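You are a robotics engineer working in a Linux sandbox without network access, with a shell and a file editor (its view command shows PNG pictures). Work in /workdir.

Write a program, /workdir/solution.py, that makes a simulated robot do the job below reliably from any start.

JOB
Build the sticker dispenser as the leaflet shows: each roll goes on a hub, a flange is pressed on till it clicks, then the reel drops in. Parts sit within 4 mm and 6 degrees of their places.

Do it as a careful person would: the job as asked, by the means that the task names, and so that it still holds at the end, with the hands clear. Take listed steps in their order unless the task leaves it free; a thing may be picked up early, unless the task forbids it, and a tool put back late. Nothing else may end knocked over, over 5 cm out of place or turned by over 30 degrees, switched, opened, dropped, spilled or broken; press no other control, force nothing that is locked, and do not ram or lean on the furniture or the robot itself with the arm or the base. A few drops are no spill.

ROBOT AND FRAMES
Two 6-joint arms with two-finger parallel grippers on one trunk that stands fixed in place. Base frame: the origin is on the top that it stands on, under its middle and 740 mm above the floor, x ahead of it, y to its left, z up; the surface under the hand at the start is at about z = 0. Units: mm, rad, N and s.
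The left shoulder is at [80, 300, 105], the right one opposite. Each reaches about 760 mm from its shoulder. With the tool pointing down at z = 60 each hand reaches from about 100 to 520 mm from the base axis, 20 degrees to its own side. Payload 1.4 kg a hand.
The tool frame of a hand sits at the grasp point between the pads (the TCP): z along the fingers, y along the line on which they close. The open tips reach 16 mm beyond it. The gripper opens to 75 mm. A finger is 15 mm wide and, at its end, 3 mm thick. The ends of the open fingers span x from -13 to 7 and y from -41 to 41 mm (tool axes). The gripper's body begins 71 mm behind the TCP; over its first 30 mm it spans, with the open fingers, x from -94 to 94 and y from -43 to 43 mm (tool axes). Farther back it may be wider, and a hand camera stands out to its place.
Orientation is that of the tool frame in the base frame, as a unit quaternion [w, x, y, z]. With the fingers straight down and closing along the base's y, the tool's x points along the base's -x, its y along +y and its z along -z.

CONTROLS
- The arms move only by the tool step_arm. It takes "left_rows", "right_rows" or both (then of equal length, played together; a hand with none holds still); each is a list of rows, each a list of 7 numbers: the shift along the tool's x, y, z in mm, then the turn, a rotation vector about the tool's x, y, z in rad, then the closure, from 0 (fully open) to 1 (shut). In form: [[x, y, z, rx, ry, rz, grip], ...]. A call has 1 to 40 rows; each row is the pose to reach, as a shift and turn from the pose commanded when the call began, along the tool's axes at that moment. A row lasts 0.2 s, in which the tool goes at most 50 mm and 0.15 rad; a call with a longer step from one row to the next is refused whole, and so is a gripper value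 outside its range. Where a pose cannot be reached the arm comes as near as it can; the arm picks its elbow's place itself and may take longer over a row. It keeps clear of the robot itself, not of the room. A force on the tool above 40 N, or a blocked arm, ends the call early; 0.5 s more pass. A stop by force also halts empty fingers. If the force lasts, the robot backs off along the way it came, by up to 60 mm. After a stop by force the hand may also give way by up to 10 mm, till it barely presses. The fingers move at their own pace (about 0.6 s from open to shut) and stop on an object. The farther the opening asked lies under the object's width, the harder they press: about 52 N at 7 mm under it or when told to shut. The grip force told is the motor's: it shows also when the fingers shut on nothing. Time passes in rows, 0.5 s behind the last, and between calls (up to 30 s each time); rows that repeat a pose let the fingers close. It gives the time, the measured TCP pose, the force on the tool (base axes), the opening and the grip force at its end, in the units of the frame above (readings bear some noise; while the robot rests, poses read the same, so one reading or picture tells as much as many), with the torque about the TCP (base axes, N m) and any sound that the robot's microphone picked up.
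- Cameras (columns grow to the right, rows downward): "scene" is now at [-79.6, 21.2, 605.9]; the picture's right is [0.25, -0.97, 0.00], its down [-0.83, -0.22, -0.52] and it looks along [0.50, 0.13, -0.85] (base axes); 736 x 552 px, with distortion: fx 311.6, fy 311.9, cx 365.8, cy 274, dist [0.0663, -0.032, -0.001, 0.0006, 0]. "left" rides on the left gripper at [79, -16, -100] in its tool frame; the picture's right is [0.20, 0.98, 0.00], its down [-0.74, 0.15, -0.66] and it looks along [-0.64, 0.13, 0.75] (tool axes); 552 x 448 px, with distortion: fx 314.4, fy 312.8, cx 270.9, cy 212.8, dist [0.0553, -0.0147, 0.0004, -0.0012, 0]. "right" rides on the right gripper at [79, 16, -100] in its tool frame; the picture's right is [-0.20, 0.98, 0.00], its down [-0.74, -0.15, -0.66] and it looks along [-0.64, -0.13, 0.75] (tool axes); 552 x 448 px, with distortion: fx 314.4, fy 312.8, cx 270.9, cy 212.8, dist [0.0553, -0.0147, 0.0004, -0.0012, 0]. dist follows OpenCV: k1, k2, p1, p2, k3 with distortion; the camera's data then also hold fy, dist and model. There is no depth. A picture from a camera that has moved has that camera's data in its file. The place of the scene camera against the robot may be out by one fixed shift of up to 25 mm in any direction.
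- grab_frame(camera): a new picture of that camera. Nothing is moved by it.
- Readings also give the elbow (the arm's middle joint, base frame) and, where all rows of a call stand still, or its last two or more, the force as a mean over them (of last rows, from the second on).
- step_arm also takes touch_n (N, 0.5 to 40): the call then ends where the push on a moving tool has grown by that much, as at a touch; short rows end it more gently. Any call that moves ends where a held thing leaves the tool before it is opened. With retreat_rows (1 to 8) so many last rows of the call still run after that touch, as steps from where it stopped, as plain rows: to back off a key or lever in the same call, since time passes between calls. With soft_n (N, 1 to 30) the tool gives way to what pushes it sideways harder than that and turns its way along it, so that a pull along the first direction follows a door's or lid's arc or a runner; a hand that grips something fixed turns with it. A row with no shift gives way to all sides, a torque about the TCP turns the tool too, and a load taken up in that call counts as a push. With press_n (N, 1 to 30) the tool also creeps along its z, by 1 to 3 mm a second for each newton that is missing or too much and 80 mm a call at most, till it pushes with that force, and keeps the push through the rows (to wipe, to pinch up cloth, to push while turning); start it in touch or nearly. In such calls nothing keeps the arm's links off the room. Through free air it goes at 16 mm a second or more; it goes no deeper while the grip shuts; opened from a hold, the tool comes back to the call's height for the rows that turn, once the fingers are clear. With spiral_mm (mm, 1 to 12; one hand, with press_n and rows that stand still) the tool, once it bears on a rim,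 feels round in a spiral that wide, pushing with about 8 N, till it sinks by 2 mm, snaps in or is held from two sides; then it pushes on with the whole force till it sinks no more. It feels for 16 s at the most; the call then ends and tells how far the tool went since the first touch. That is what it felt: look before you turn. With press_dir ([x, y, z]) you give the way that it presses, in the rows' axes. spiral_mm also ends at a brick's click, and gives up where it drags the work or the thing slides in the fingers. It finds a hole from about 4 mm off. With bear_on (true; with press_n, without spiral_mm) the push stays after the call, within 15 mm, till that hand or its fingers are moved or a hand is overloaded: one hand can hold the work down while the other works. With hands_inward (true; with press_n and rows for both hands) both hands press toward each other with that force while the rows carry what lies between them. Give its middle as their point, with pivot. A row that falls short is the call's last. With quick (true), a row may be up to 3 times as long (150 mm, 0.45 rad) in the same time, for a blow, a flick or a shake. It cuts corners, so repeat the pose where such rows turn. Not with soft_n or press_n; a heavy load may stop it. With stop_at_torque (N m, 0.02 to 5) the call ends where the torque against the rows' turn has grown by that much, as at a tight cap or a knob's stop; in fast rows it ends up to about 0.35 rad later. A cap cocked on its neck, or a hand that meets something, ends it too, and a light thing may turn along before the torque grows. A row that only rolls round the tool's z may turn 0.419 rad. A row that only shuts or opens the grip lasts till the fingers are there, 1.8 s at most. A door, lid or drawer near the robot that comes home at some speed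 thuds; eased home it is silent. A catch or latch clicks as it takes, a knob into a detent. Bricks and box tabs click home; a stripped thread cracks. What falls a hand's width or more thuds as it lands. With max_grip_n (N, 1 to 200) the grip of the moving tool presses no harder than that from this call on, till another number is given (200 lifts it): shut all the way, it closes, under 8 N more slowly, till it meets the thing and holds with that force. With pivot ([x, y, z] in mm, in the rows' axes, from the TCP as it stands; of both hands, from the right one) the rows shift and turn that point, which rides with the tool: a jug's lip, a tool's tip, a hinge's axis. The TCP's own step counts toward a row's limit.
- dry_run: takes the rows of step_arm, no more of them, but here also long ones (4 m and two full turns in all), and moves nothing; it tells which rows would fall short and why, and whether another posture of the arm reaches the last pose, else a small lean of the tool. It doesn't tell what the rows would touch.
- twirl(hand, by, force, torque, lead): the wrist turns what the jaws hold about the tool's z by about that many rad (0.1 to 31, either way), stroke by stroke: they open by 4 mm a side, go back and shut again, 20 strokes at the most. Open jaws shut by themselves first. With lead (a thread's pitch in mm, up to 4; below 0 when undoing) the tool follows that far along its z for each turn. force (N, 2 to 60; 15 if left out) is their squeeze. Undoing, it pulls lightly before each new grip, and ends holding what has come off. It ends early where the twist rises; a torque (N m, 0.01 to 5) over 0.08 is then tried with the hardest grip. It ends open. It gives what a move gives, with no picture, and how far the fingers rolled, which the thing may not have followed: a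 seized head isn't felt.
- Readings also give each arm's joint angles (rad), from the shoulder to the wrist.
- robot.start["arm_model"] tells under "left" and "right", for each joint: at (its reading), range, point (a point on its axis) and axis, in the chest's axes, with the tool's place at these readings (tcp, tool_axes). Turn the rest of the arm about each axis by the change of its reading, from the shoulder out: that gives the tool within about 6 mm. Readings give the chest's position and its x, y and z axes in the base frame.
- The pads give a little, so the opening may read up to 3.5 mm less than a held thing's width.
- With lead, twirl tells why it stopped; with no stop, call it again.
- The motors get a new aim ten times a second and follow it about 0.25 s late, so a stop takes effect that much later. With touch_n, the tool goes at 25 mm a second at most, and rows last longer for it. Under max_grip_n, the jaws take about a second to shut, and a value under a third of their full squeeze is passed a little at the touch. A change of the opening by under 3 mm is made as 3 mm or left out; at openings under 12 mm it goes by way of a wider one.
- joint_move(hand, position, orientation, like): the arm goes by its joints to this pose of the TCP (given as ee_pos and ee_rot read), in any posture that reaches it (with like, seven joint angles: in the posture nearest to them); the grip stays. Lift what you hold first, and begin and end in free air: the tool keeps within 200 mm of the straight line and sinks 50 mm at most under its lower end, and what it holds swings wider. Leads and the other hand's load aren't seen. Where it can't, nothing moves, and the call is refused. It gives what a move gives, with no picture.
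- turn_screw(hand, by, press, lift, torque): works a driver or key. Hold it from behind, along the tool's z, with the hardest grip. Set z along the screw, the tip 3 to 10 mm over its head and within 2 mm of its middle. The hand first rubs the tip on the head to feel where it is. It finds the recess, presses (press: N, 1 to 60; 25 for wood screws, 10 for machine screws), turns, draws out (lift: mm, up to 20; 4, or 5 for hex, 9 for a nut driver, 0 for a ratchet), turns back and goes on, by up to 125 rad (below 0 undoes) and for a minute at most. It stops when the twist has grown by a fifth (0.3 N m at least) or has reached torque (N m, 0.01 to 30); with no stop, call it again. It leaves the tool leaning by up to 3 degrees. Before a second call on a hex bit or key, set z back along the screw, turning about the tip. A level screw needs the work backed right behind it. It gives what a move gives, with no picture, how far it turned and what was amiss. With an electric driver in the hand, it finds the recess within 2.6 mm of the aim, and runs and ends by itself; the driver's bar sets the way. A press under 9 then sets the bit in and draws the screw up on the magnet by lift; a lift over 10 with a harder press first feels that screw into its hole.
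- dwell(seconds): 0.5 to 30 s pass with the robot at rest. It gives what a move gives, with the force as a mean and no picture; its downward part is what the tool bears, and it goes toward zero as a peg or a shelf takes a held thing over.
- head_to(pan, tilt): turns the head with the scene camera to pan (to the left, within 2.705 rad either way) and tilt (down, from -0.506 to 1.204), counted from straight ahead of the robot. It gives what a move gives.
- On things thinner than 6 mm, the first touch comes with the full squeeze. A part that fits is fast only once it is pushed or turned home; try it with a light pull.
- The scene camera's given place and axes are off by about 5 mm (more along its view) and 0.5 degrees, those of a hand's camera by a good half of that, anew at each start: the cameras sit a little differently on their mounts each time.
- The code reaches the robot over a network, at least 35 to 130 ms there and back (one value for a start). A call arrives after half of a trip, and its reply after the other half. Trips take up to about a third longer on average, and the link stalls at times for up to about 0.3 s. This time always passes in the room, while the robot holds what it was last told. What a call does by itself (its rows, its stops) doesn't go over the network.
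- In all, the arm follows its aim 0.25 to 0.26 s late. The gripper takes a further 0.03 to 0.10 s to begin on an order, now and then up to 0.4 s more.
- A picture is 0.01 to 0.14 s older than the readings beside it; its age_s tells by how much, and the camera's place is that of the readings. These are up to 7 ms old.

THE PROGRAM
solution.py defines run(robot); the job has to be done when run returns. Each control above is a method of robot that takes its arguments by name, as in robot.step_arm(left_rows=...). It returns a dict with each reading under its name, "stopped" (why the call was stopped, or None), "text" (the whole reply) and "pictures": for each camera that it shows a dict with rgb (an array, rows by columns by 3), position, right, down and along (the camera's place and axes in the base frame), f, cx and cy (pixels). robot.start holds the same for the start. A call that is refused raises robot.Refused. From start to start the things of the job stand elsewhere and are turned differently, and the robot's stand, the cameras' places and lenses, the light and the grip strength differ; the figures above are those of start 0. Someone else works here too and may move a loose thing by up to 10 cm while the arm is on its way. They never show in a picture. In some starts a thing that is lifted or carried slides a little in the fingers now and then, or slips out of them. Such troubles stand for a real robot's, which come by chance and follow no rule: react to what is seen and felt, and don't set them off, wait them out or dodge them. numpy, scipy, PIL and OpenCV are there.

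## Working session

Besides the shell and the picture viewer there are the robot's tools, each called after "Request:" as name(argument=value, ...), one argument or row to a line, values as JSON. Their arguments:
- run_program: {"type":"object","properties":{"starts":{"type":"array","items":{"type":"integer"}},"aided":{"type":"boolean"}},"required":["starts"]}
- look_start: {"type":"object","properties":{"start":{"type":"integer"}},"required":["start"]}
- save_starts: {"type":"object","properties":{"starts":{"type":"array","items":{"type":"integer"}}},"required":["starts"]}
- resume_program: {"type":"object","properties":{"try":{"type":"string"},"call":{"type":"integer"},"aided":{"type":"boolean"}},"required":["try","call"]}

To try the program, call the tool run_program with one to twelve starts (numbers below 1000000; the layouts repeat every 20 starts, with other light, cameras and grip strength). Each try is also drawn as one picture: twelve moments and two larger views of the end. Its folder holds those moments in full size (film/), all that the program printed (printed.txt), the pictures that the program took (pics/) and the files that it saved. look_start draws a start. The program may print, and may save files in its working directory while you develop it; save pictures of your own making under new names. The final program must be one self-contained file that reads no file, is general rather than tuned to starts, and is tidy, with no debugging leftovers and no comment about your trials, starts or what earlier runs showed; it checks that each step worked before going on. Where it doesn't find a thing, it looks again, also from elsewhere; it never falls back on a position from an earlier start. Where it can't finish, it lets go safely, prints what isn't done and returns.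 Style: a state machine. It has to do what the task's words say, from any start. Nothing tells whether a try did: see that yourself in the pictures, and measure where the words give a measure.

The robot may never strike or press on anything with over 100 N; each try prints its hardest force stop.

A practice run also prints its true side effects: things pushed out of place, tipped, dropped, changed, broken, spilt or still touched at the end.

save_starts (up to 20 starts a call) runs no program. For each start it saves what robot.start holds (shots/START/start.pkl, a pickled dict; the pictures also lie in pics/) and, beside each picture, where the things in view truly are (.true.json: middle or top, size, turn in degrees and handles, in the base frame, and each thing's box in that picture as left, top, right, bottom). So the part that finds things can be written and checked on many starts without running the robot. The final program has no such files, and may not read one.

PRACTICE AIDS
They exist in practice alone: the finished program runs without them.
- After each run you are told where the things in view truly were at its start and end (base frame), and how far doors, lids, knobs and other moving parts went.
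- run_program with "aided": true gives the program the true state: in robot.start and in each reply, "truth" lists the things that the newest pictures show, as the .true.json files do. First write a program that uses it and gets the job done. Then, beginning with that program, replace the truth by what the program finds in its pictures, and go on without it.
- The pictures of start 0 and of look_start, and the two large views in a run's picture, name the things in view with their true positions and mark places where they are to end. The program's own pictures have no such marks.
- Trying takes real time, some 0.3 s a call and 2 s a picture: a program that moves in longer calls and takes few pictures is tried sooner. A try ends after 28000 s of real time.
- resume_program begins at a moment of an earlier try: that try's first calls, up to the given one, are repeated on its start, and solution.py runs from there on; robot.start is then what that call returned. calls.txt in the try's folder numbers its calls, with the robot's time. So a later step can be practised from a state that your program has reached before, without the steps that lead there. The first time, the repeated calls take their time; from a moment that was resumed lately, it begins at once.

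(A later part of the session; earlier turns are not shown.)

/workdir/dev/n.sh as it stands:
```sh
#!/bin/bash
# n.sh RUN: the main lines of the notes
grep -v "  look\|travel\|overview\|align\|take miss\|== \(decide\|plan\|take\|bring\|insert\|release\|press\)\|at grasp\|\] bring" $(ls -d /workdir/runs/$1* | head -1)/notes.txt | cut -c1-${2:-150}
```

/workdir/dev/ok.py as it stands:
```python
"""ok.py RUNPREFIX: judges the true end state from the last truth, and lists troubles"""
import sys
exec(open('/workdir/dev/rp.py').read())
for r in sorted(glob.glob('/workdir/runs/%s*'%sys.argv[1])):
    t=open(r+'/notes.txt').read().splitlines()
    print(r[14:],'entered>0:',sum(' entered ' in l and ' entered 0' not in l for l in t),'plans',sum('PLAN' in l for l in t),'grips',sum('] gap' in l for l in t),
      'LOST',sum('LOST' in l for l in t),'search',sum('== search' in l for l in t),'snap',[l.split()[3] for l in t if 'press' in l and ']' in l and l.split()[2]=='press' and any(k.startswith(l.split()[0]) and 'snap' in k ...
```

```bash
cd /workdir && for r in runs/03[2-9]* ; do grep "left bar" $r/notes.txt 2>/dev/null | tail -1 | sed "s|^|${r:5} |" | cut -c1-130; done | awk '{print}' | sed 's/ left bar//; s/True True//' | tr -s ' ' | cut -d' ' -f1,4- | paste - - | cut -c1-200; grep "left bar" runs/040*/notes.txt | cut -c6-90 | paste - -
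```

```text
032_start39 [1.1 0.1] true [ -1.1 -30.9 39.5] err [-0. -0.9 0. ]	032_start41 [0.2 0.2] true [ 0.5 -30. 39.5] err [ 0.5 0.2 -0.1]
032_start42 [0.2 0. ] true [ -0. -30. 39.5] err [ 0.1 -0.1 -0. ]	032_start43 [0.2 0.2] true [ -0.2 -29.7 39.5] err [-0.4 0.2 -0. ]
032_start44 [5.9 3.5] true [ -1. -31. 39.5] err [-0.4 -0.7 -5.9]	032_start45 [1.4 0.3] true [ -1. -31. 39.5] err [ 0.2 -0.3 -0.2]
032_start50 [0.9 0.2] true [ -0.7 -30.1 39.5] err [-0.1 0.5 -0.2]	032_start52 [0.8 0.2] true [ -0.4 -31.1 39.5] err [ 0.4 -0.8 -0. ]
032_start53 [6. 3.7] true [ -0. -31. 39.5] err [-0.8 -0.7 -6. ]	032_start54 [0.9 0.3] true [ -0. -31. 39.5] err [ 0.1 -0.1 -0.2]
032_start56 [1.4 0.2] true [ 1. -30. 39.5] err [-0.4 -0.3 0. ]	032_start58 [0.5 0.2] true [ -0.6 -30. 39.5] err [-0.1 -0.2 -0.1]
033_start52 [1.1 0.2] true [ 1.6 -30. 39.5] err [0.5 0.5 0. ]	034_start40 [1.4 0. ] true [ -1. -30. 39.5] err [ 0.3 0.6 -0.1]
034_start46 [1.8 0.1] true [ -2. -30. 39.5] err [-0.4 0.7 -0.2]	034_start47 [6.3 3.6] true [ -1.4 -30.2 39.5] err [-0.1 -0.2 -6.2]
034_start49 [0.9 0.1] true [ -0. -31. 39.5] err [-0.5 -0.3 -0.3]	034_start51 [1.3 0.1] true [ -2. -31. 39.5] err [-0.7 -0.8 0. ]
034_start55 [0.6 0.2] true [ 0.5 -29.1 39.5] err [-0. 0.7 -0. ]	034_start57 [0.6 0. ] true [ -0.5 -31. 39.5] err [ 0. -0.7 -0. ]
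034_start61 [3. 0.1] true [ -2.5 -30. 39.5] err [ 0.4 0.4 -0.1]	034_start62 [7.7 0. ] true [ -0. -29. 39.5] err [-7.7 0.7 -0. ]
034_start72 [0.7 0.1] true [ 0.6 -30. 39.5] err [-0.1 0.1 0. ]	034_start73 [0.3 0.1] true [ -0. -31. 39.5] err [ 0.2 -0.8 0. ]
035_start48 [2.7 0.2] true [ -2. -31. 39.5] err [ 0.6 -0.3 -0. ]	038_start55 [0.7 0.1] true [ 0.4 -30.1 39.5] err [ 0. 0.4 -0.1]
039_start59 [0.3 0. ] true [ 0.2 -30.4 39.5] err [-0.1 -0.3 0. ]	039_start60 [0.8 0.1] true [ -0. -31. 39.5] err [-0.1 -0.2 -0.2]
039_start63 [0.9 0.2] true [ 0.4 -31. 39.5] err [ 0.1 -0.2 -0.2]	039_start64 True False [1.4 0.2] true [ -1. -30. 39.5] err [ 0.4 0.2 -0.2]
039_start65 [1.4 0. ] true [ -1. -30. 39.5] err [ 0.3 0.5 -0.2]	039_start66 [0.8 0.1] true [ -1. -31. 39.5] err [-0.7 -0.3 -0.2]
039_start67 [0.3 0.2] true [ -0.5 -29.2 39.5] err [-0.2 0.9 -0. ]	039_start68 [2.5 0.2] true [ 2. -31. 39.5] err [-0.5 -0.5 -0. ]
039_start69 [0.2 0.1] true [ -0. -30. 39.5] err [-0.1 0.1 -0. ]	039_start70 [0.9 0.1] true [ 1.3 -30.4 39.5] err [ 0.7 0.2 -0.3]
039_start71 [0.7 0.1] true [ -0. -30. 39.5] err [-0.7 0.1 -0. ]	039_start78 [1.3 0.1] true [ 1.4 -30.1 39.5] err [ 0.2 0.2 -0.1]
040_start101/notes.txt:[341 552s] left bar True True [2.6 0.3] 	040_start101/notes.txt:[346 563s] left bar True True [2.  0.3] 
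040_start102/notes.txt:[438 701s] left bar True True [1.3 0.1] 	040_start102/notes.txt:[443 712s] left bar True True [0.9 0.2] 
040_start103/notes.txt:[347 583s] left bar True True [1.8 0.3] 	040_start103/notes.txt:[350 588s] left bar True True [2.3 0.3] 
040_start104/notes.txt:[304 487s] left bar True False [0.7 0.1] 	040_start104/notes.txt:[307 492s] left bar True True [0.2 0.1] 
040_start105/notes.txt:[534 861s] left bar True True [2.6 0.4] 	040_start105/notes.txt:[539 876s] left bar True True [2.8 0.1] 
040_start106/notes.txt:[437 651s] left bar True True [0.7 0.2] 	040_start106/notes.txt:[442 664s] left bar True True [0.9 0. ] 
040_start107/notes.txt:[293 460s] left bar True True [1.7 0.2] 	040_start107/notes.txt:[298 470s] left bar True True [1.5 0. ] 
040_start108/notes.txt:[403 693s] left bar True True [0.6 0.2] 	040_start108/notes.txt:[408 707s] left bar True True [0.9 0.2] 
040_start109/notes.txt:[298 506s] left bar True True [1.2 0.4] 	040_start109/notes.txt:[303 517s] left bar True True [1.1 0.1] 
040_start110/notes.txt:[308 493s] left bar True True [2.8 0. ] 	040_start110/notes.txt:[313 508s] left bar True True [2.8 0.1] 
040_start111/notes.txt:[292 445s] left bar True True [0.2 0.3] 	040_start111/notes.txt:[297 459s] left bar True True [0.6 0.1] 
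```

Request:
run_program(
  starts=[133,134,135,136,137,138,139,140,145,148],
  aided=false,
)

```text
start 133: the program ran to its end; ended at 619 s after 395 calls; force stops 0; side effects: none; picture: runs/043_start133/film.png
truly, at the start (base frame, mm): dispenser base middle [375.0, -270.0, 52.0], turned -90.0 degrees; side cheek middle [440.0, -70.0, 49.0], turned 180.0 degrees; reel hub middle [380.0, -58.0, 53.0], turned -98.0 degrees; yellow sticker roll middle [427.0, -625.0, 27.0], turned -156.0 degrees; side cheek middle [440.0, -470.0, 49.0], turned 180.0 degrees; reel hub middle [380.0, -434.0, 53.0], turned -38.0 degrees; red sticker roll middle [438.0, 121.0, 21.0], turned 7.0 degrees; peel bar middle [254.0, -270.0, 23.0], turned -90.0 degrees; reel flange middle [277.0, 60.0, 15.0], turned 84.0 degrees; reel flange middle [255.0, -454.0, 15.0], turned -73.0 degrees; duster middle [282.0, 295.0, 20.0], its own corners [[341.0, 318.0, 1.0], [401.0, 263.0, 24.0], [206.0, 248.0, 1.0], [282.0, 395.0, 1.0]], 23% lying open; yellow t-shirt middle [329.0, -828.0, 32.0], its own corners (two of the hem, then the upper outer ends) [[325.0, -749.0, 1.0], [333.0, -821.0, 1.0], [231.0, -877.0, 1.0], [406.0, -773.0, 1.0]], the middle of its top edge [307.0, -912.0, 5.0], 20% lying open; green work board middle [355.0, -270.0, 12.0], turned -90.0 degrees
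truly, at the end (base frame, mm): dispenser base middle [375.0, -270.0, 52.0], turned -90.0 degrees; side cheek middle [375.0, -357.0, 55.0], turned -90.0 degrees; reel hub middle [393.0, -223.0, 74.0], turned -180.0 degrees; yellow sticker roll middle [393.0, -223.0, 73.0], turned -180.0 degrees; side cheek middle [375.0, -183.0, 55.0], turned -90.0 degrees; reel hub middle [392.0, -317.0, 74.0], turned 0.0 degrees; red sticker roll middle [393.0, -318.0, 73.0], turned 0.0 degrees; peel bar middle [344.0, -270.0, 49.0], turned -90.0 degrees; reel flange middle [393.0, -195.0, 74.0], turned -180.0 degrees; reel flange middle [392.0, -345.0, 74.0], turned 0.0 degrees; duster middle [282.0, 295.0, 20.0], its own corners [[341.0, 318.0, 1.0], [401.0, 263.0, 24.0], [206.0, 248.0, 1.0], [282.0, 395.0, 1.0]], 23% lying open; yellow t-shirt middle [329.0, -828.0, 32.0], its own corners (two of the hem, then the upper outer ends) [[325.0, -749.0, 1.0], [333.0, -821.0, 1.0], [231.0, -877.0, 1.0], [406.0, -773.0, 1.0]], the middle of its top edge [307.0, -912.0, 5.0], 20% lying open
The dispenser is built.
calls 395 t 619.4 real 938/1118

start 134: the program ran to its end; ended at 635 s after 368 calls; force stops 0; side effects: none; picture: runs/043_start134/film.png
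truly, at the start (base frame, mm): dispenser base middle [375.0, 130.0, 52.0], turned -90.0 degrees; side cheek middle [440.0, 330.0, 49.0], turned 180.0 degrees; reel hub middle [375.0, 322.0, 53.0], turned 162.0 degrees; yellow sticker roll middle [510.0, -142.0, 27.0], turned 24.0 degrees; side cheek middle [440.0, -70.0, 49.0], turned 180.0 degrees; reel hub middle [366.0, -57.0, 53.0], turned 37.0 degrees; red sticker roll middle [261.0, 302.0, 30.0], turned -123.0 degrees; peel bar middle [254.0, 130.0, 23.0], turned -90.0 degrees; reel flange middle [229.0, 528.0, 6.0], turned -29.0 degrees; reel flange middle [197.0, -219.0, 11.0], turned 61.0 degrees; yellow t-shirt middle [329.0, -428.0, 32.0], its own corners (two of the hem, then the upper outer ends) [[325.0, -349.0, 1.0], [333.0, -421.0, 1.0], [231.0, -477.0, 1.0], [406.0, -373.0, 1.0]], the middle of its top edge [307.0, -512.0, 5.0], 20% lying open; green work board middle [355.0, 130.0, 12.0], turned -90.0 degrees; sticker dispenser leaflet middle [631.0, 134.0, 133.0], turned -91.0 degrees; duster middle [282.0, 695.0, 20.0], its own corners [[341.0, 718.0, 1.0], [401.0, 663.0, 24.0], [206.0, 648.0, 1.0], [282.0, 795.0, 1.0]], 23% lying open
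truly, at the end (base frame, mm): dispenser base middle [375.0, 130.0, 52.0], turned -90.0 degrees; side cheek middle [375.0, 217.0, 55.0], turned -90.0 degrees; reel hub middle [394.0, 83.0, 74.0], turned 0.0 degrees; yellow sticker roll middle [393.0, 178.0, 73.0], turned 0.0 degrees; side cheek middle [375.0, 43.0, 55.0], turned -90.0 degrees; reel hub middle [393.0, 177.0, 74.0], turned 0.0 degrees; red sticker roll middle [394.0, 83.0, 73.0], turned 0.0 degrees; peel bar middle [344.0, 131.0, 49.0], turned -90.0 degrees; reel flange middle [394.0, 55.0, 74.0], turned 0.0 degrees; reel flange middle [393.0, 205.0, 74.0], turned -180.0 degrees; yellow t-shirt middle [329.0, -428.0, 32.0], its own corners (two of the hem, then the upper outer ends) [[325.0, -349.0, 1.0], [333.0, -421.0, 1.0], [231.0, -477.0, 1.0], [406.0, -373.0, 1.0]], the middle of its top edge [307.0, -512.0, 5.0], 20% lying open; duster middle [282.0, 695.0, 20.0], its own corners [[341.0, 718.0, 1.0], [401.0, 663.0, 24.0], [206.0, 648.0, 1.0], [282.0, 795.0, 1.0]], 23% lying open
The dispenser is built.
calls 368 t 634.5 real 915/1104

start 135: the program ran to its end; ended at 547 s after 335 calls; force stops 0; side effects: none; picture: runs/043_start135/film.png
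truly, at the start (base frame, mm): dispenser base middle [347.0, 50.0, 52.0], turned 3.0 degrees; side cheek middle [390.0, 280.0, 49.0], turned 180.0 degrees; reel hub middle [330.0, 236.0, 53.0], turned -139.0 degrees; yellow sticker roll middle [361.0, -285.0, 26.0], turned 104.0 degrees; side cheek middle [390.0, -120.0, 49.0], turned 180.0 degrees; reel hub middle [285.0, -105.0, 55.0], turned 90.0 degrees; red sticker roll middle [307.0, 452.0, 21.0], turned 8.0 degrees; peel bar middle [204.0, 80.0, 23.0], turned -90.0 degrees; reel flange middle [244.0, 352.0, 15.0], turned 90.0 degrees; reel flange middle [198.0, -204.0, 15.0], turned 45.0 degrees; yellow t-shirt middle [279.0, -478.0, 32.0], its own corners (two of the hem, then the upper outer ends) [[275.0, -399.0, 1.0], [283.0, -471.0, 1.0], [181.0, -527.0, 1.0], [356.0, -423.0, 1.0]], the middle of its top edge [257.0, -562.0, 5.0], 20% lying open; green work board middle [305.0, 80.0, 12.0], turned -90.0 degrees; sticker dispenser leaflet middle [576.0, 71.0, 133.0], turned -91.0 degrees; duster middle [232.0, 645.0, 20.0], its own corners [[291.0, 668.0, 1.0], [351.0, 613.0, 24.0], [156.0, 598.0, 1.0], [232.0, 745.0, 1.0]], 23% lying open
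truly, at the end (base frame, mm): dispenser base middle [347.0, 50.0, 52.0], turned 3.0 degrees; side cheek middle [260.0, 44.0, 55.0], turned 3.0 degrees; reel hub middle [392.0, 71.0, 74.0], turned -87.0 degrees; yellow sticker roll middle [299.0, 65.0, 73.0], turned -86.0 degrees; side cheek middle [434.0, 55.0, 55.0], turned 3.0 degrees; reel hub middle [299.0, 65.0, 74.0], turned 94.0 degrees; red sticker roll middle [391.0, 70.0, 73.0], turned -87.0 degrees; peel bar middle [348.0, 21.0, 49.0], turned -176.0 degrees; reel flange middle [420.0, 72.0, 74.0], turned 93.0 degrees; reel flange middle [271.0, 63.0, 74.0], turned 94.0 degrees; yellow t-shirt middle [279.0, -478.0, 32.0], its own corners (two of the hem, then the upper outer ends) [[275.0, -399.0, 1.0], [283.0, -471.0, 1.0], [181.0, -527.0, 1.0], [356.0, -423.0, 1.0]], the middle of its top edge [257.0, -562.0, 5.0], 20% lying open
The dispenser is built.
calls 335 t 546.5 real 785/960

start 136: the program ran to its end; ended at 567 s after 340 calls; force stops 0; side effects: none; picture: runs/043_start136/film.png
truly, at the start (base frame, mm): dispenser base middle [375.0, -220.0, 52.0], turned -90.0 degrees; side cheek middle [440.0, -20.0, 49.0], turned 180.0 degrees; reel hub middle [335.0, -35.0, 55.0], turned 90.0 degrees; yellow sticker roll middle [424.0, -557.0, 30.0], turned 39.0 degrees; side cheek middle [440.0, -420.0, 49.0], turned 180.0 degrees; reel hub middle [359.0, -440.0, 53.0], turned 132.0 degrees; red sticker roll middle [364.0, 137.0, 27.0], turned 80.0 degrees; peel bar middle [254.0, -220.0, 23.0], turned -90.0 degrees; reel flange middle [245.0, 75.0, 15.0], turned -178.0 degrees; reel flange middle [212.0, -423.0, 14.0], turned 11.0 degrees; duster middle [282.0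, 345.0, 20.0], its own corners [[341.0, 368.0, 1.0], [401.0, 313.0, 24.0], [206.0, 298.0, 1.0], [282.0, 445.0, 1.0]], 23% lying open; yellow t-shirt middle [329.0, -778.0, 32.0], its own corners (two of the hem, then the upper outer ends) [[325.0, -699.0, 1.0], [333.0, -771.0, 1.0], [231.0, -827.0, 1.0], [406.0, -723.0, 1.0]], the middle of its top edge [307.0, -862.0, 5.0], 20% lying open; green work board middle [355.0, -220.0, 12.0], turned -90.0 degrees
truly, at the end (base frame, mm): dispenser base middle [375.0, -220.0, 52.0], turned -90.0 degrees; side cheek middle [375.0, -307.0, 55.0], turned -90.0 degrees; reel hub middle [394.0, -173.0, 74.0], turned -180.0 degrees; yellow sticker roll middle [393.0, -173.0, 73.0], turned -180.0 degrees; side cheek middle [375.0, -133.0, 55.0], turned -90.0 degrees; reel hub middle [393.0, -266.0, 74.0], turned 0.0 degrees; red sticker roll middle [393.0, -266.0, 73.0], turned -180.0 degrees; peel bar middle [345.0, -219.0, 49.0], turned -90.0 degrees; reel flange middle [393.0, -294.0, 74.0], turned 0.0 degrees; reel flange middle [393.0, -145.0, 74.0], turned -180.0 degrees; yellow t-shirt middle [329.0, -778.0, 32.0], its own corners (two of the hem, then the upper outer ends) [[325.0, -699.0, 1.0], [333.0, -771.0, 1.0], [231.0, -827.0, 1.0], [406.0, -723.0, 1.0]], the middle of its top edge [307.0, -862.0, 5.0], 20% lying open; duster middle [282.0, 345.0, 20.0], its own corners [[341.0, 368.0, 1.0], [401.0, 313.0, 24.0], [206.0, 298.0, 1.0], [282.0, 445.0, 1.0]], 23% lying open
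The dispenser is built.
calls 340 t 567.3 real 857/1023

start 137: the program ran to its end; ended at 477 s after 318 calls; force stops 0; side effects: none; picture: runs/043_start137/film.png
truly, at the start (base frame, mm): dispenser base middle [366.0, 6.0, 52.0], turned 89.0 degrees; side cheek middle [440.0, 230.0, 49.0], turned 180.0 degrees; reel hub middle [331.0, 182.0, 53.0], turned -105.0 degrees; yellow sticker roll middle [404.0, -266.0, 30.0], turned 106.0 degrees; side cheek middle [440.0, -170.0, 49.0], turned 180.0 degrees; reel hub middle [335.0, -155.0, 55.0], turned 90.0 degrees; red sticker roll middle [447.0, 360.0, 30.0], turned 113.0 degrees; peel bar middle [254.0, 30.0, 23.0], turned -90.0 degrees; reel flange middle [208.0, 273.0, 13.0], turned -164.0 degrees; reel flange middle [238.0, -314.0, 14.0], turned -64.0 degrees; yellow t-shirt middle [329.0, -528.0, 32.0], its own corners (two of the hem, then the upper outer ends) [[325.0, -449.0, 1.0], [333.0, -521.0, 1.0], [231.0, -577.0, 1.0], [406.0, -473.0, 1.0]], the middle of its top edge [307.0, -612.0, 5.0], 20% lying open; green work board middle [355.0, 30.0, 12.0], turned -90.0 degrees; duster middle [282.0, 595.0, 20.0], its own corners [[341.0, 618.0, 1.0], [401.0, 563.0, 24.0], [206.0, 548.0, 1.0], [282.0, 695.0, 1.0]], 23% lying open; sticker dispenser leaflet middle [621.0, 41.0, 133.0], turned -93.0 degrees
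truly, at the end (base frame, mm): dispenser base middle [366.0, 6.0, 52.0], turned 89.0 degrees; side cheek middle [367.0, 93.0, 55.0], turned 89.0 degrees; reel hub middle [349.0, 54.0, 74.0], turned 179.0 degrees; yellow sticker roll middle [346.0, -39.0, 73.0], turned 179.0 degrees; side cheek middle [364.0, -81.0, 55.0], turned 89.0 degrees; reel hub middle [346.0, -40.0, 74.0], turned 179.0 degrees; red sticker roll middle [348.0, 53.0, 73.0], turned -1.0 degrees; peel bar middle [396.0, 5.0, 49.0], turned -91.0 degrees; reel flange middle [349.0, 82.0, 74.0], turned -1.0 degrees; reel flange middle [346.0, -68.0, 74.0], turned 179.0 degrees; duster middle [282.0, 595.0, 20.0], its own corners [[341.0, 618.0, 1.0], [401.0, 563.0, 24.0], [206.0, 548.0, 1.0], [282.0, 695.0, 1.0]], 23% lying open; yellow t-shirt middle [329.0, -528.0, 32.0], its own corners (two of the hem, then the upper outer ends) [[325.0, -449.0, 1.0], [333.0, -521.0, 1.0], [231.0, -577.0, 1.0], [406.0, -473.0, 1.0]], the middle of its top edge [307.0, -612.0, 5.0], 20% lying open
The dispenser is built.
calls 318 t 477.4 real 726/882

start 138: the program ran to its end; ended at 568 s after 351 calls; force stops 0; side effects: none; picture: runs/043_start138/film.png
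truly, at the start (base frame, mm): dispenser base middle [398.0, 5.0, 52.0], turned -87.0 degrees; side cheek middle [440.0, 230.0, 49.0], turned 180.0 degrees; reel hub middle [385.0, 233.0, 53.0], turned -177.0 degrees; yellow sticker roll middle [468.0, -267.0, 30.0], turned -17.0 degrees; side cheek middle [440.0, -170.0, 49.0], turned 180.0 degrees; reel hub middle [376.0, -184.0, 53.0], turned 53.0 degrees; red sticker roll middle [462.0, 417.0, 21.0], turned 94.0 degrees; peel bar middle [254.0, 30.0, 23.0], turned -90.0 degrees; reel flange middle [234.0, 252.0, 15.0], turned 14.0 degrees; reel flange middle [194.0, -225.0, 11.0], turned 47.0 degrees; yellow t-shirt middle [329.0, -528.0, 32.0], its own corners (two of the hem, then the upper outer ends) [[325.0, -449.0, 1.0], [333.0, -521.0, 1.0], [231.0, -577.0, 1.0], [406.0, -473.0, 1.0]], the middle of its top edge [307.0, -612.0, 5.0], 20% lying open; green work board middle [355.0, 30.0, 12.0], turned -90.0 degrees; duster middle [282.0, 595.0, 20.0], its own corners [[341.0, 618.0, 1.0], [401.0, 563.0, 24.0], [206.0, 548.0, 1.0], [282.0, 695.0, 1.0]], 23% lying open; sticker dispenser leaflet middle [628.0, 19.0, 133.0], turned -89.0 degrees
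truly, at the end (base frame, mm): dispenser base middle [398.0, 5.0, 52.0], turned -87.0 degrees; side cheek middle [394.0, 92.0, 55.0], turned -87.0 degrees; reel hub middle [419.0, -41.0, 74.0], turned 3.0 degrees; yellow sticker roll middle [413.0, 53.0, 73.0], turned -177.0 degrees; side cheek middle [403.0, -82.0, 55.0], turned -87.0 degrees; reel hub middle [413.0, 53.0, 74.0], turned -177.0 degrees; red sticker roll middle [419.0, -41.0, 73.0], turned -177.0 degrees; peel bar middle [368.0, 4.0, 49.0], turned -87.0 degrees; reel flange middle [421.0, -69.0, 74.0], turned -177.0 degrees; reel flange middle [412.0, 81.0, 74.0], turned 3.0 degrees; duster middle [282.0, 595.0, 20.0], its own corners [[341.0, 618.0, 1.0], [401.0, 563.0, 24.0], [206.0, 548.0, 1.0], [282.0, 695.0, 1.0]], 23% lying open; yellow t-shirt middle [329.0, -528.0, 32.0], its own corners (two of the hem, then the upper outer ends) [[325.0, -449.0, 1.0], [333.0, -521.0, 1.0], [231.0, -577.0, 1.0], [406.0, -473.0, 1.0]], the middle of its top edge [307.0, -612.0, 5.0], 20% lying open
The dispenser is built.
calls 351 t 568.2 real 859/1027

start 139: the program ran to its end; ended at 690 s after 456 calls; force stops 0; side effects: none; picture: runs/043_start139/film.png
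truly, at the start (base frame, mm): dispenser base middle [389.0, 127.0, 52.0], turned -63.0 degrees; side cheek middle [440.0, 330.0, 49.0], turned 180.0 degrees; reel hub middle [335.0, 315.0, 55.0], turned 90.0 degrees; yellow sticker roll middle [441.0, -280.0, 21.0], turned 169.0 degrees; side cheek middle [440.0, -70.0, 49.0], turned 180.0 degrees; reel hub middle [335.0, -55.0, 55.0], turned 90.0 degrees; red sticker roll middle [443.0, 512.0, 21.0], turned 89.0 degrees; peel bar middle [254.0, 130.0, 23.0], turned -90.0 degrees; reel flange middle [224.0, 392.0, 15.0], turned -52.0 degrees; reel flange middle [124.0, -145.0, 6.0], turned 119.0 degrees; yellow t-shirt middle [329.0, -428.0, 32.0], its own corners (two of the hem, then the upper outer ends) [[325.0, -349.0, 1.0], [333.0, -421.0, 1.0], [231.0, -477.0, 1.0], [406.0, -373.0, 1.0]], the middle of its top edge [307.0, -512.0, 5.0], 20% lying open; green work board middle [355.0, 130.0, 12.0], turned -90.0 degrees; sticker dispenser leaflet middle [628.0, 89.0, 133.0], turned -92.0 degrees; duster middle [282.0, 695.0, 20.0], its own corners [[341.0, 718.0, 1.0], [401.0, 663.0, 24.0], [206.0, 648.0, 1.0], [282.0, 795.0, 1.0]], 23% lying open
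truly, at the end (base frame, mm): dispenser base middle [389.0, 127.0, 52.0], turned -63.0 degrees; side cheek middle [349.0, 204.0, 55.0], turned -63.0 degrees; reel hub middle [427.0, 93.0, 74.0], turned -153.0 degrees; yellow sticker roll middle [384.0, 178.0, 73.0], turned -153.0 degrees; side cheek middle [428.0, 49.0, 55.0], turned -63.0 degrees; reel hub middle [384.0, 177.0, 74.0], turned -153.0 degrees; red sticker roll middle [427.0, 94.0, 73.0], turned -153.0 degrees; peel bar middle [361.0, 115.0, 49.0], turned -63.0 degrees; reel flange middle [440.0, 68.0, 74.0], turned 27.0 degrees; reel flange middle [371.0, 202.0, 74.0], turned -153.0 degrees; duster middle [282.0, 695.0, 20.0], its own corners [[341.0, 718.0, 1.0], [401.0, 663.0, 24.0], [206.0, 648.0, 1.0], [282.0, 795.0, 1.0]], 23% lying open; yellow t-shirt middle [329.0, -428.0, 32.0], its own corners (two of the hem, then the upper outer ends) [[325.0, -349.0, 1.0], [333.0, -421.0, 1.0], [231.0, -477.0, 1.0], [406.0, -373.0, 1.0]], the middle of its top edge [307.0, -512.0, 5.0], 20% lying open
The dispenser is built.
calls 456 t 689.5 real 1005/1200

start 140: the program ran to its end; ended at 714 s after 480 calls; force stops 0; side effects: none; picture: runs/043_start140/film.png
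truly, at the start (base frame, mm): dispenser base middle [375.0, 130.0, 52.0], turned -90.0 degrees; side cheek middle [440.0, 330.0, 49.0], turned 180.0 degrees; reel hub middle [335.0, 315.0, 55.0], turned 90.0 degrees; yellow sticker roll middle [372.0, -219.0, 28.0], turned 35.0 degrees; side cheek middle [440.0, -70.0, 49.0], turned 180.0 degrees; reel hub middle [384.0, -82.0, 53.0], turned -92.0 degrees; red sticker roll middle [393.0, 481.0, 28.0], turned -145.0 degrees; peel bar middle [254.0, 130.0, 23.0], turned -90.0 degrees; reel flange middle [199.0, 389.0, 12.0], turned -93.0 degrees; reel flange middle [168.0, -232.0, 6.0], turned -104.0 degrees; yellow t-shirt middle [329.0, -428.0, 32.0], its own corners (two of the hem, then the upper outer ends) [[325.0, -349.0, 1.0], [333.0, -421.0, 1.0], [231.0, -477.0, 1.0], [406.0, -373.0, 1.0]], the middle of its top edge [307.0, -512.0, 5.0], 20% lying open; green work board middle [355.0, 130.0, 12.0], turned -90.0 degrees; sticker dispenser leaflet middle [615.0, 27.0, 133.0], turned -88.0 degrees; duster middle [282.0, 695.0, 20.0], its own corners [[341.0, 718.0, 1.0], [401.0, 663.0, 24.0], [206.0, 648.0, 1.0], [282.0, 795.0, 1.0]], 23% lying open
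truly, at the end (base frame, mm): dispenser base middle [375.0, 130.0, 52.0], turned -90.0 degrees; side cheek middle [375.0, 217.0, 55.0], turned -90.0 degrees; reel hub middle [394.0, 83.0, 74.0], turned -180.0 degrees; yellow sticker roll middle [392.0, 178.0, 73.0], turned -180.0 degrees; side cheek middle [375.0, 43.0, 55.0], turned -90.0 degrees; reel hub middle [393.0, 177.0, 74.0], turned 0.0 degrees; red sticker roll middle [394.0, 82.0, 73.0], turned 0.0 degrees; peel bar middle [344.0, 129.0, 49.0], turned -90.0 degrees; reel flange middle [393.0, 205.0, 74.0], turned -180.0 degrees; reel flange middle [394.0, 55.0, 74.0], turned 0.0 degrees; duster middle [282.0, 695.0, 20.0], its own corners [[341.0, 718.0, 1.0], [401.0, 663.0, 24.0], [206.0, 648.0, 1.0], [282.0, 795.0, 1.0]], 23% lying open; yellow t-shirt middle [329.0, -428.0, 32.0], its own corners (two of the hem, then the upper outer ends) [[325.0, -349.0, 1.0], [333.0, -421.0, 1.0], [231.0, -477.0, 1.0], [406.0, -373.0, 1.0]], the middle of its top edge [307.0, -512.0, 5.0], 20% lying open
Trouble with the red reel: the hub has slipped in the fingers.
The dispenser is built.
calls 480 t 714.3 real 1061/1250

start 145: the program ran to its end; ended at 641 s after 405 calls; force stops 0; side effects: none; picture: runs/043_start145/film.png
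truly, at the start (base frame, mm): dispenser base middle [375.0, 30.0, 52.0], turned -90.0 degrees; side cheek middle [440.0, 230.0, 49.0], turned 180.0 degrees; reel hub middle [335.0, 215.0, 55.0], turned 90.0 degrees; yellow sticker roll middle [507.0, -239.0, 27.0], turned 153.0 degrees; side cheek middle [440.0, -170.0, 49.0], turned 180.0 degrees; reel hub middle [412.0, -141.0, 44.0], turned -82.0 degrees; red sticker roll middle [261.0, 186.0, 30.0], turned -98.0 degrees; peel bar middle [254.0, 30.0, 23.0], turned -90.0 degrees; reel flange middle [263.0, 367.0, 15.0], turned -34.0 degrees; reel flange middle [246.0, -201.0, 15.0], turned -119.0 degrees; yellow t-shirt middle [329.0, -528.0, 32.0], its own corners (two of the hem, then the upper outer ends) [[325.0, -449.0, 1.0], [333.0, -521.0, 1.0], [231.0, -577.0, 1.0], [406.0, -473.0, 1.0]], the middle of its top edge [307.0, -612.0, 5.0], 20% lying open; green work board middle [355.0, 30.0, 12.0], turned -90.0 degrees; sticker dispenser leaflet middle [618.0, 45.0, 133.0], turned -92.0 degrees; duster middle [282.0, 595.0, 20.0], its own corners [[341.0, 618.0, 1.0], [401.0, 563.0, 24.0], [206.0, 548.0, 1.0], [282.0, 695.0, 1.0]], 23% lying open
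truly, at the end (base frame, mm): dispenser base middle [375.0, 30.0, 52.0], turned -90.0 degrees; side cheek middle [375.0, 117.0, 55.0], turned -90.0 degrees; reel hub middle [393.0, -16.0, 74.0], turned 0.0 degrees; yellow sticker roll middle [392.0, 77.0, 73.0], turned 0.0 degrees; side cheek middle [375.0, -57.0, 55.0], turned -90.0 degrees; reel hub middle [393.0, 77.0, 74.0], turned 0.0 degrees; red sticker roll middle [394.0, -17.0, 73.0], turned -180.0 degrees; peel bar middle [344.0, 30.0, 49.0], turned -90.0 degrees; reel flange middle [393.0, -44.0, 74.0], turned 180.0 degrees; reel flange middle [392.0, 105.0, 74.0], turned 0.0 degrees; duster middle [282.0, 595.0, 20.0], its own corners [[341.0, 618.0, 1.0], [401.0, 563.0, 24.0], [206.0, 548.0, 1.0], [282.0, 695.0, 1.0]], 23% lying open; yellow t-shirt middle [329.0, -528.0, 32.0], its own corners (two of the hem, then the upper outer ends) [[325.0, -449.0, 1.0], [333.0, -521.0, 1.0], [231.0, -577.0, 1.0], [406.0, -473.0, 1.0]], the middle of its top edge [307.0, -612.0, 5.0], 20% lying open
The dispenser is built.
calls 405 t 641.0 real 936/1122

start 148: the program ran to its end; ended at 666 s after 400 calls; force stops 0; side effects: none; picture: runs/043_start148/film.png
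truly, at the start (base frame, mm): dispenser base middle [375.0, 30.0, 52.0], turned -90.0 degrees; side cheek middle [440.0, 230.0, 49.0], turned 180.0 degrees; reel hub middle [428.0, 171.0, 28.0], turned -175.0 degrees; yellow sticker roll middle [362.0, -292.0, 30.0], turned -112.0 degrees; side cheek middle [440.0, -170.0, 49.0], turned 180.0 degrees; reel hub middle [411.0, -144.0, 44.0], turned 93.0 degrees; red sticker roll middle [402.0, 346.0, 30.0], turned -128.0 degrees; peel bar middle [254.0, 30.0, 23.0], turned -90.0 degrees; reel flange middle [196.0, 260.0, 11.0], turned 98.0 degrees; reel flange middle [213.0, -189.0, 15.0], turned 63.0 degrees; yellow t-shirt middle [329.0, -528.0, 32.0], its own corners (two of the hem, then the upper outer ends) [[325.0, -449.0, 1.0], [333.0, -521.0, 1.0], [231.0, -577.0, 1.0], [406.0, -473.0, 1.0]], the middle of its top edge [307.0, -612.0, 5.0], 20% lying open; green work board middle [355.0, 30.0, 12.0], turned -90.0 degrees; sticker dispenser leaflet middle [631.0, 86.0, 133.0], turned -90.0 degrees; duster middle [282.0, 595.0, 20.0], its own corners [[341.0, 618.0, 1.0], [401.0, 563.0, 24.0], [206.0, 548.0, 1.0], [282.0, 695.0, 1.0]], 23% lying open
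truly, at the end (base frame, mm): dispenser base middle [375.0, 30.0, 52.0], turned -90.0 degrees; side cheek middle [375.0, 117.0, 55.0], turned -90.0 degrees; reel hub middle [393.0, -18.0, 74.0], turned -180.0 degrees; yellow sticker roll middle [392.0, 77.0, 73.0], turned 0.0 degrees; side cheek middle [375.0, -57.0, 55.0], turned -90.0 degrees; reel hub middle [392.0, 77.0, 74.0], turned -180.0 degrees; red sticker roll middle [393.0, -18.0, 73.0], turned -180.0 degrees; peel bar middle [344.0, 29.0, 49.0], turned -90.0 degrees; reel flange middle [393.0, -46.0, 74.0], turned 0.0 degrees; reel flange middle [392.0, 105.0, 74.0], turned -180.0 degrees; duster middle [282.0, 595.0, 20.0], its own corners [[341.0, 618.0, 1.0], [401.0, 563.0, 24.0], [206.0, 548.0, 1.0], [282.0, 695.0, 1.0]], 23% lying open; yellow t-shirt middle [329.0, -528.0, 32.0], its own corners (two of the hem, then the upper outer ends) [[325.0, -449.0, 1.0], [333.0, -521.0, 1.0], [231.0, -577.0, 1.0], [406.0, -473.0, 1.0]], the middle of its top edge [307.0, -612.0, 5.0], 20% lying open
The dispenser is built.
calls 400 t 666.1 real 935/1130
```

```bash
cd /workdir; python3 dev/ok.py 043 | cut -c1-170; dev/n.sh 043_start140 130 | awk '{n=substr($1,2)+0; if(n>=330&&n<=445) print}' | grep -v "seated\|\] press"; dev/n.sh 043_start139 130 | grep "PLAN\|entered [1-9]" | cut -c1-120
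```

```text
043_start133 entered>0: 2 plans 15 grips 13 LOST 0 search 0 snap ['21', '21'] [] []
043_start134 entered>0: 1 plans 12 grips 12 LOST 0 search 1 snap ['28', '28'] [] []
043_start135 entered>0: 0 plans 12 grips 12 LOST 0 search 0 snap ['31', '21'] [] []
043_start136 entered>0: 1 plans 11 grips 11 LOST 0 search 0 snap ['31', '25'] [] []
043_start137 entered>0: 4 plans 10 grips 10 LOST 0 search 0 snap ['31', '25'] [] []
043_start138 entered>0: 0 plans 12 grips 11 LOST 0 search 0 snap ['21', '25'] [] []
043_start139 entered>0: 14 plans 12 grips 11 LOST 0 search 0 snap ['21', '28'] [] []
043_start140 entered>0: 12 plans 14 grips 14 LOST 0 search 1 snap ['28', '21'] ['392  the hub has slipped in the fingers'] []
043_start145 entered>0: 8 plans 12 grips 11 LOST 0 search 0 snap ['31', '21'] [] []
043_start148 entered>0: 5 plans 15 grips 13 LOST 1 search 0 snap ['21', '21'] [] []
[332 474s] gap 52.6 54 21.2
[344 490s] entered 0 58.27 of 66.0 [ 0.3 -2.   0.2] spot [-0.3  0.2  0. ] off [-1.1  1.   0. ]
[350 502s] == verify (732/884)
[350 502s] left red True True [1.5 0.1] 
[355 508s] PLAN the flange on the red roll | flange [ 164.2 -233.7    6.2] right lean 8 cost 11.75 to [332.4 -50.9  77. ] hub
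[365 526s] gap 18.0 20 52.3
[375 538s] entered 0 15.53 of 22.0 [1.3 0.  0.8] spot [-0.   0.4  0. ] off [-0.4  0.2  0. ]
[379 545s] REPLY step_arm None heard: snap
[383 551s] == verify (806/963)
[383 551s] left flange False False 
[384 551s] PLAN the red reel | hub [332.3 -51.7  55. ] right lean 50 cost 9.19 to [390.9 131.1  73.5] base
[389 560s] gap 51.9 54 25.5
[392 567s] REPLY step_arm stopped in row 7 (right hand): the held thing left the tool; the commanded pose is now the measured one 
[392 567s] TROUBLE the hub has slipped in the fingers
[392 567s] == recover (831/991)
[400 582s] PLAN the red reel | hub [303.   -7.5  43. ] left lean 102 cost 15.89 to [390.9 131.   73.5] base
[413 599s] gap 56.1 54 22.7
[415 601s] == set_aside (870/1039)
[423 612s] entered 0 0.49 of 0.0 [-1.1 -0.8  2.9] spot [-0.3  0.2  0. ] off [-1.7 -0.6  0. ]
[426 616s] == verify (907/1079)
[426 616s] left hub True False [249.  133.5] 
[427 616s] PLAN the red reel | hub [145.8  70.2  30.1] right lean 90 cost 10.58 to [390.5 130.9  73.5] base
[434 634s] gap 54.6 54 22.6
[443 651s] entered 0 12.25 of 24 [ 1.3  2.  -0.8] spot [-0.3 -0.3  0. ] off [0.2 0.4 0. ]
[17 52s] PLAN cheek 1 | cheek [464.  317.1  48.5] left lean 0 cost 7.42 to [372.1 192.7  15.1] base
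[41 94s] PLAN cheek 2 | cheek [459.6 -82.9  48.5] left lean -36 cost 8.43 to [449.4  36.6  15.4] base
[66 131s] entered 1 8.97 of 14.0 [ 1.2 -1.6  0.3] spot [-1.4 -1.   0. ] off [1.7 1.1 0. ]
[77 154s] PLAN the yellow roll | yellow [ 461.2 -300.6   18.2] right lean -12 cost 4.78 to [354.6 -66.7  33. ] hub
[102 189s] PLAN the flange on the yellow roll | flange [ 141.8 -153.2    6. ] right lean -12 cost 8.05 to [354.2 -66.8  
[133 234s] PLAN the yellow reel | hub [354.2 -66.8  55. ] left lean 50 cost 9.62 to [425.3 125.1  73.9] base
[166 291s] PLAN the hub for the red roll | hub [358.9 303.5  55. ] left lean -24 cost 4.43 to [354.4 -66.6  11. ] board
[195 328s] entered 1 10.19 of 10 [ 0.4 -1.8  3.8] spot [-0.3  0.2  0. ] off [ 0.3 -1.4  0. ]
[200 334s] entered 2 9.52 of 10 [ 4.2 -5.   3.2] spot [-0.3  0.2  0. ] off [-0.3  0.6  0. ]
[207 340s] entered 3 10.38 of 10 [ 1.5 -0.8  4.5] spot [-1.4  1.   0. ] off [-0.1  0.4  0. ]
[211 345s] entered 4 10.17 of 10 [-1.4 -1.   6.6] spot [ 0.7 -0.5 -0. ] off [-0.5  0.2  0. ]
[218 351s] entered 5 10.2 of 10 [ 0.7 -1.9  3.6] spot [0.5 1.3 0. ] off [-0.  -0.3  0. ]
[227 359s] entered 6 10.24 of 10 [ 1.5 -2.4  4.7] spot [-1.1 -0.8  0. ] off [-0.3 -1.1  0. ]
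[234 366s] entered 7 10.24 of 10 [ 0.9 -1.7  4.8] spot [-1.1 -0.8  0. ] off [0.1 0.4 0. ]
[244 374s] entered 8 10.0 of 10 [ 1.8 -2.5  4.5] spot [-2.4  1.8  0. ] off [0.5 1.1 0. ]
[254 383s] entered 9 10.24 of 10 [ 2.  -2.6  4.1] spot [-2.4  1.8  0. ] off [ 0.4 -1.1  0. ]
[260 389s] entered 10 10.2 of 10 [-5.1  5.3 -0.4] spot [-2.4  1.8  0. ] off [0.4 0.1 0. ]
[265 394s] entered 11 10.22 of 10 [-4.8  2.9  0.5] spot [ 1.7 -1.3 -0. ] off [-0.6 -0.8  0. ]
[272 401s] entered 12 10.16 of 10 [ 2.6 -2.2  6.9] spot [ 1.7 -1.3 -0. ] off [0.1 0.9 0. ]
[284 418s] PLAN the hub for the red roll | hub [330.5 374.   46.9] left lean -36 cost 5.21 to [354.4 -66.6  11. ] board
[308 452s] PLAN the red roll | red [472.  501.2  19.2] left lean -24 cost 5.75 to [354.2 -66.1  33. ] hub
[311 458s] PLAN the red roll | red [469.9 499.5  21.9] left lean -24 cost 5.78 to [354.2 -66.1  33. ] hub
[340 503s] PLAN the flange on the red roll | flange [248.7 382.2  14.9] left lean -18 cost 8.53 to [354.2 -66.5  77. ] h
[376 550s] PLAN the red reel | hub [354.3 -66.4  55. ] right lean 50 cost 10.46 to [428.3 120.3  73.8] base
[410 606s] entered 1 14.63 of 24 [-10.2  -7.9  -5.2] spot [ 0.5 -1.6  0. ] off [-0.9 -0.5  0. ]
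[422 628s] PLAN the bar | bar [275.9 119.1  23.3] right lean 75 cost 9.37 to [383.4 101.3  48.5] base
```

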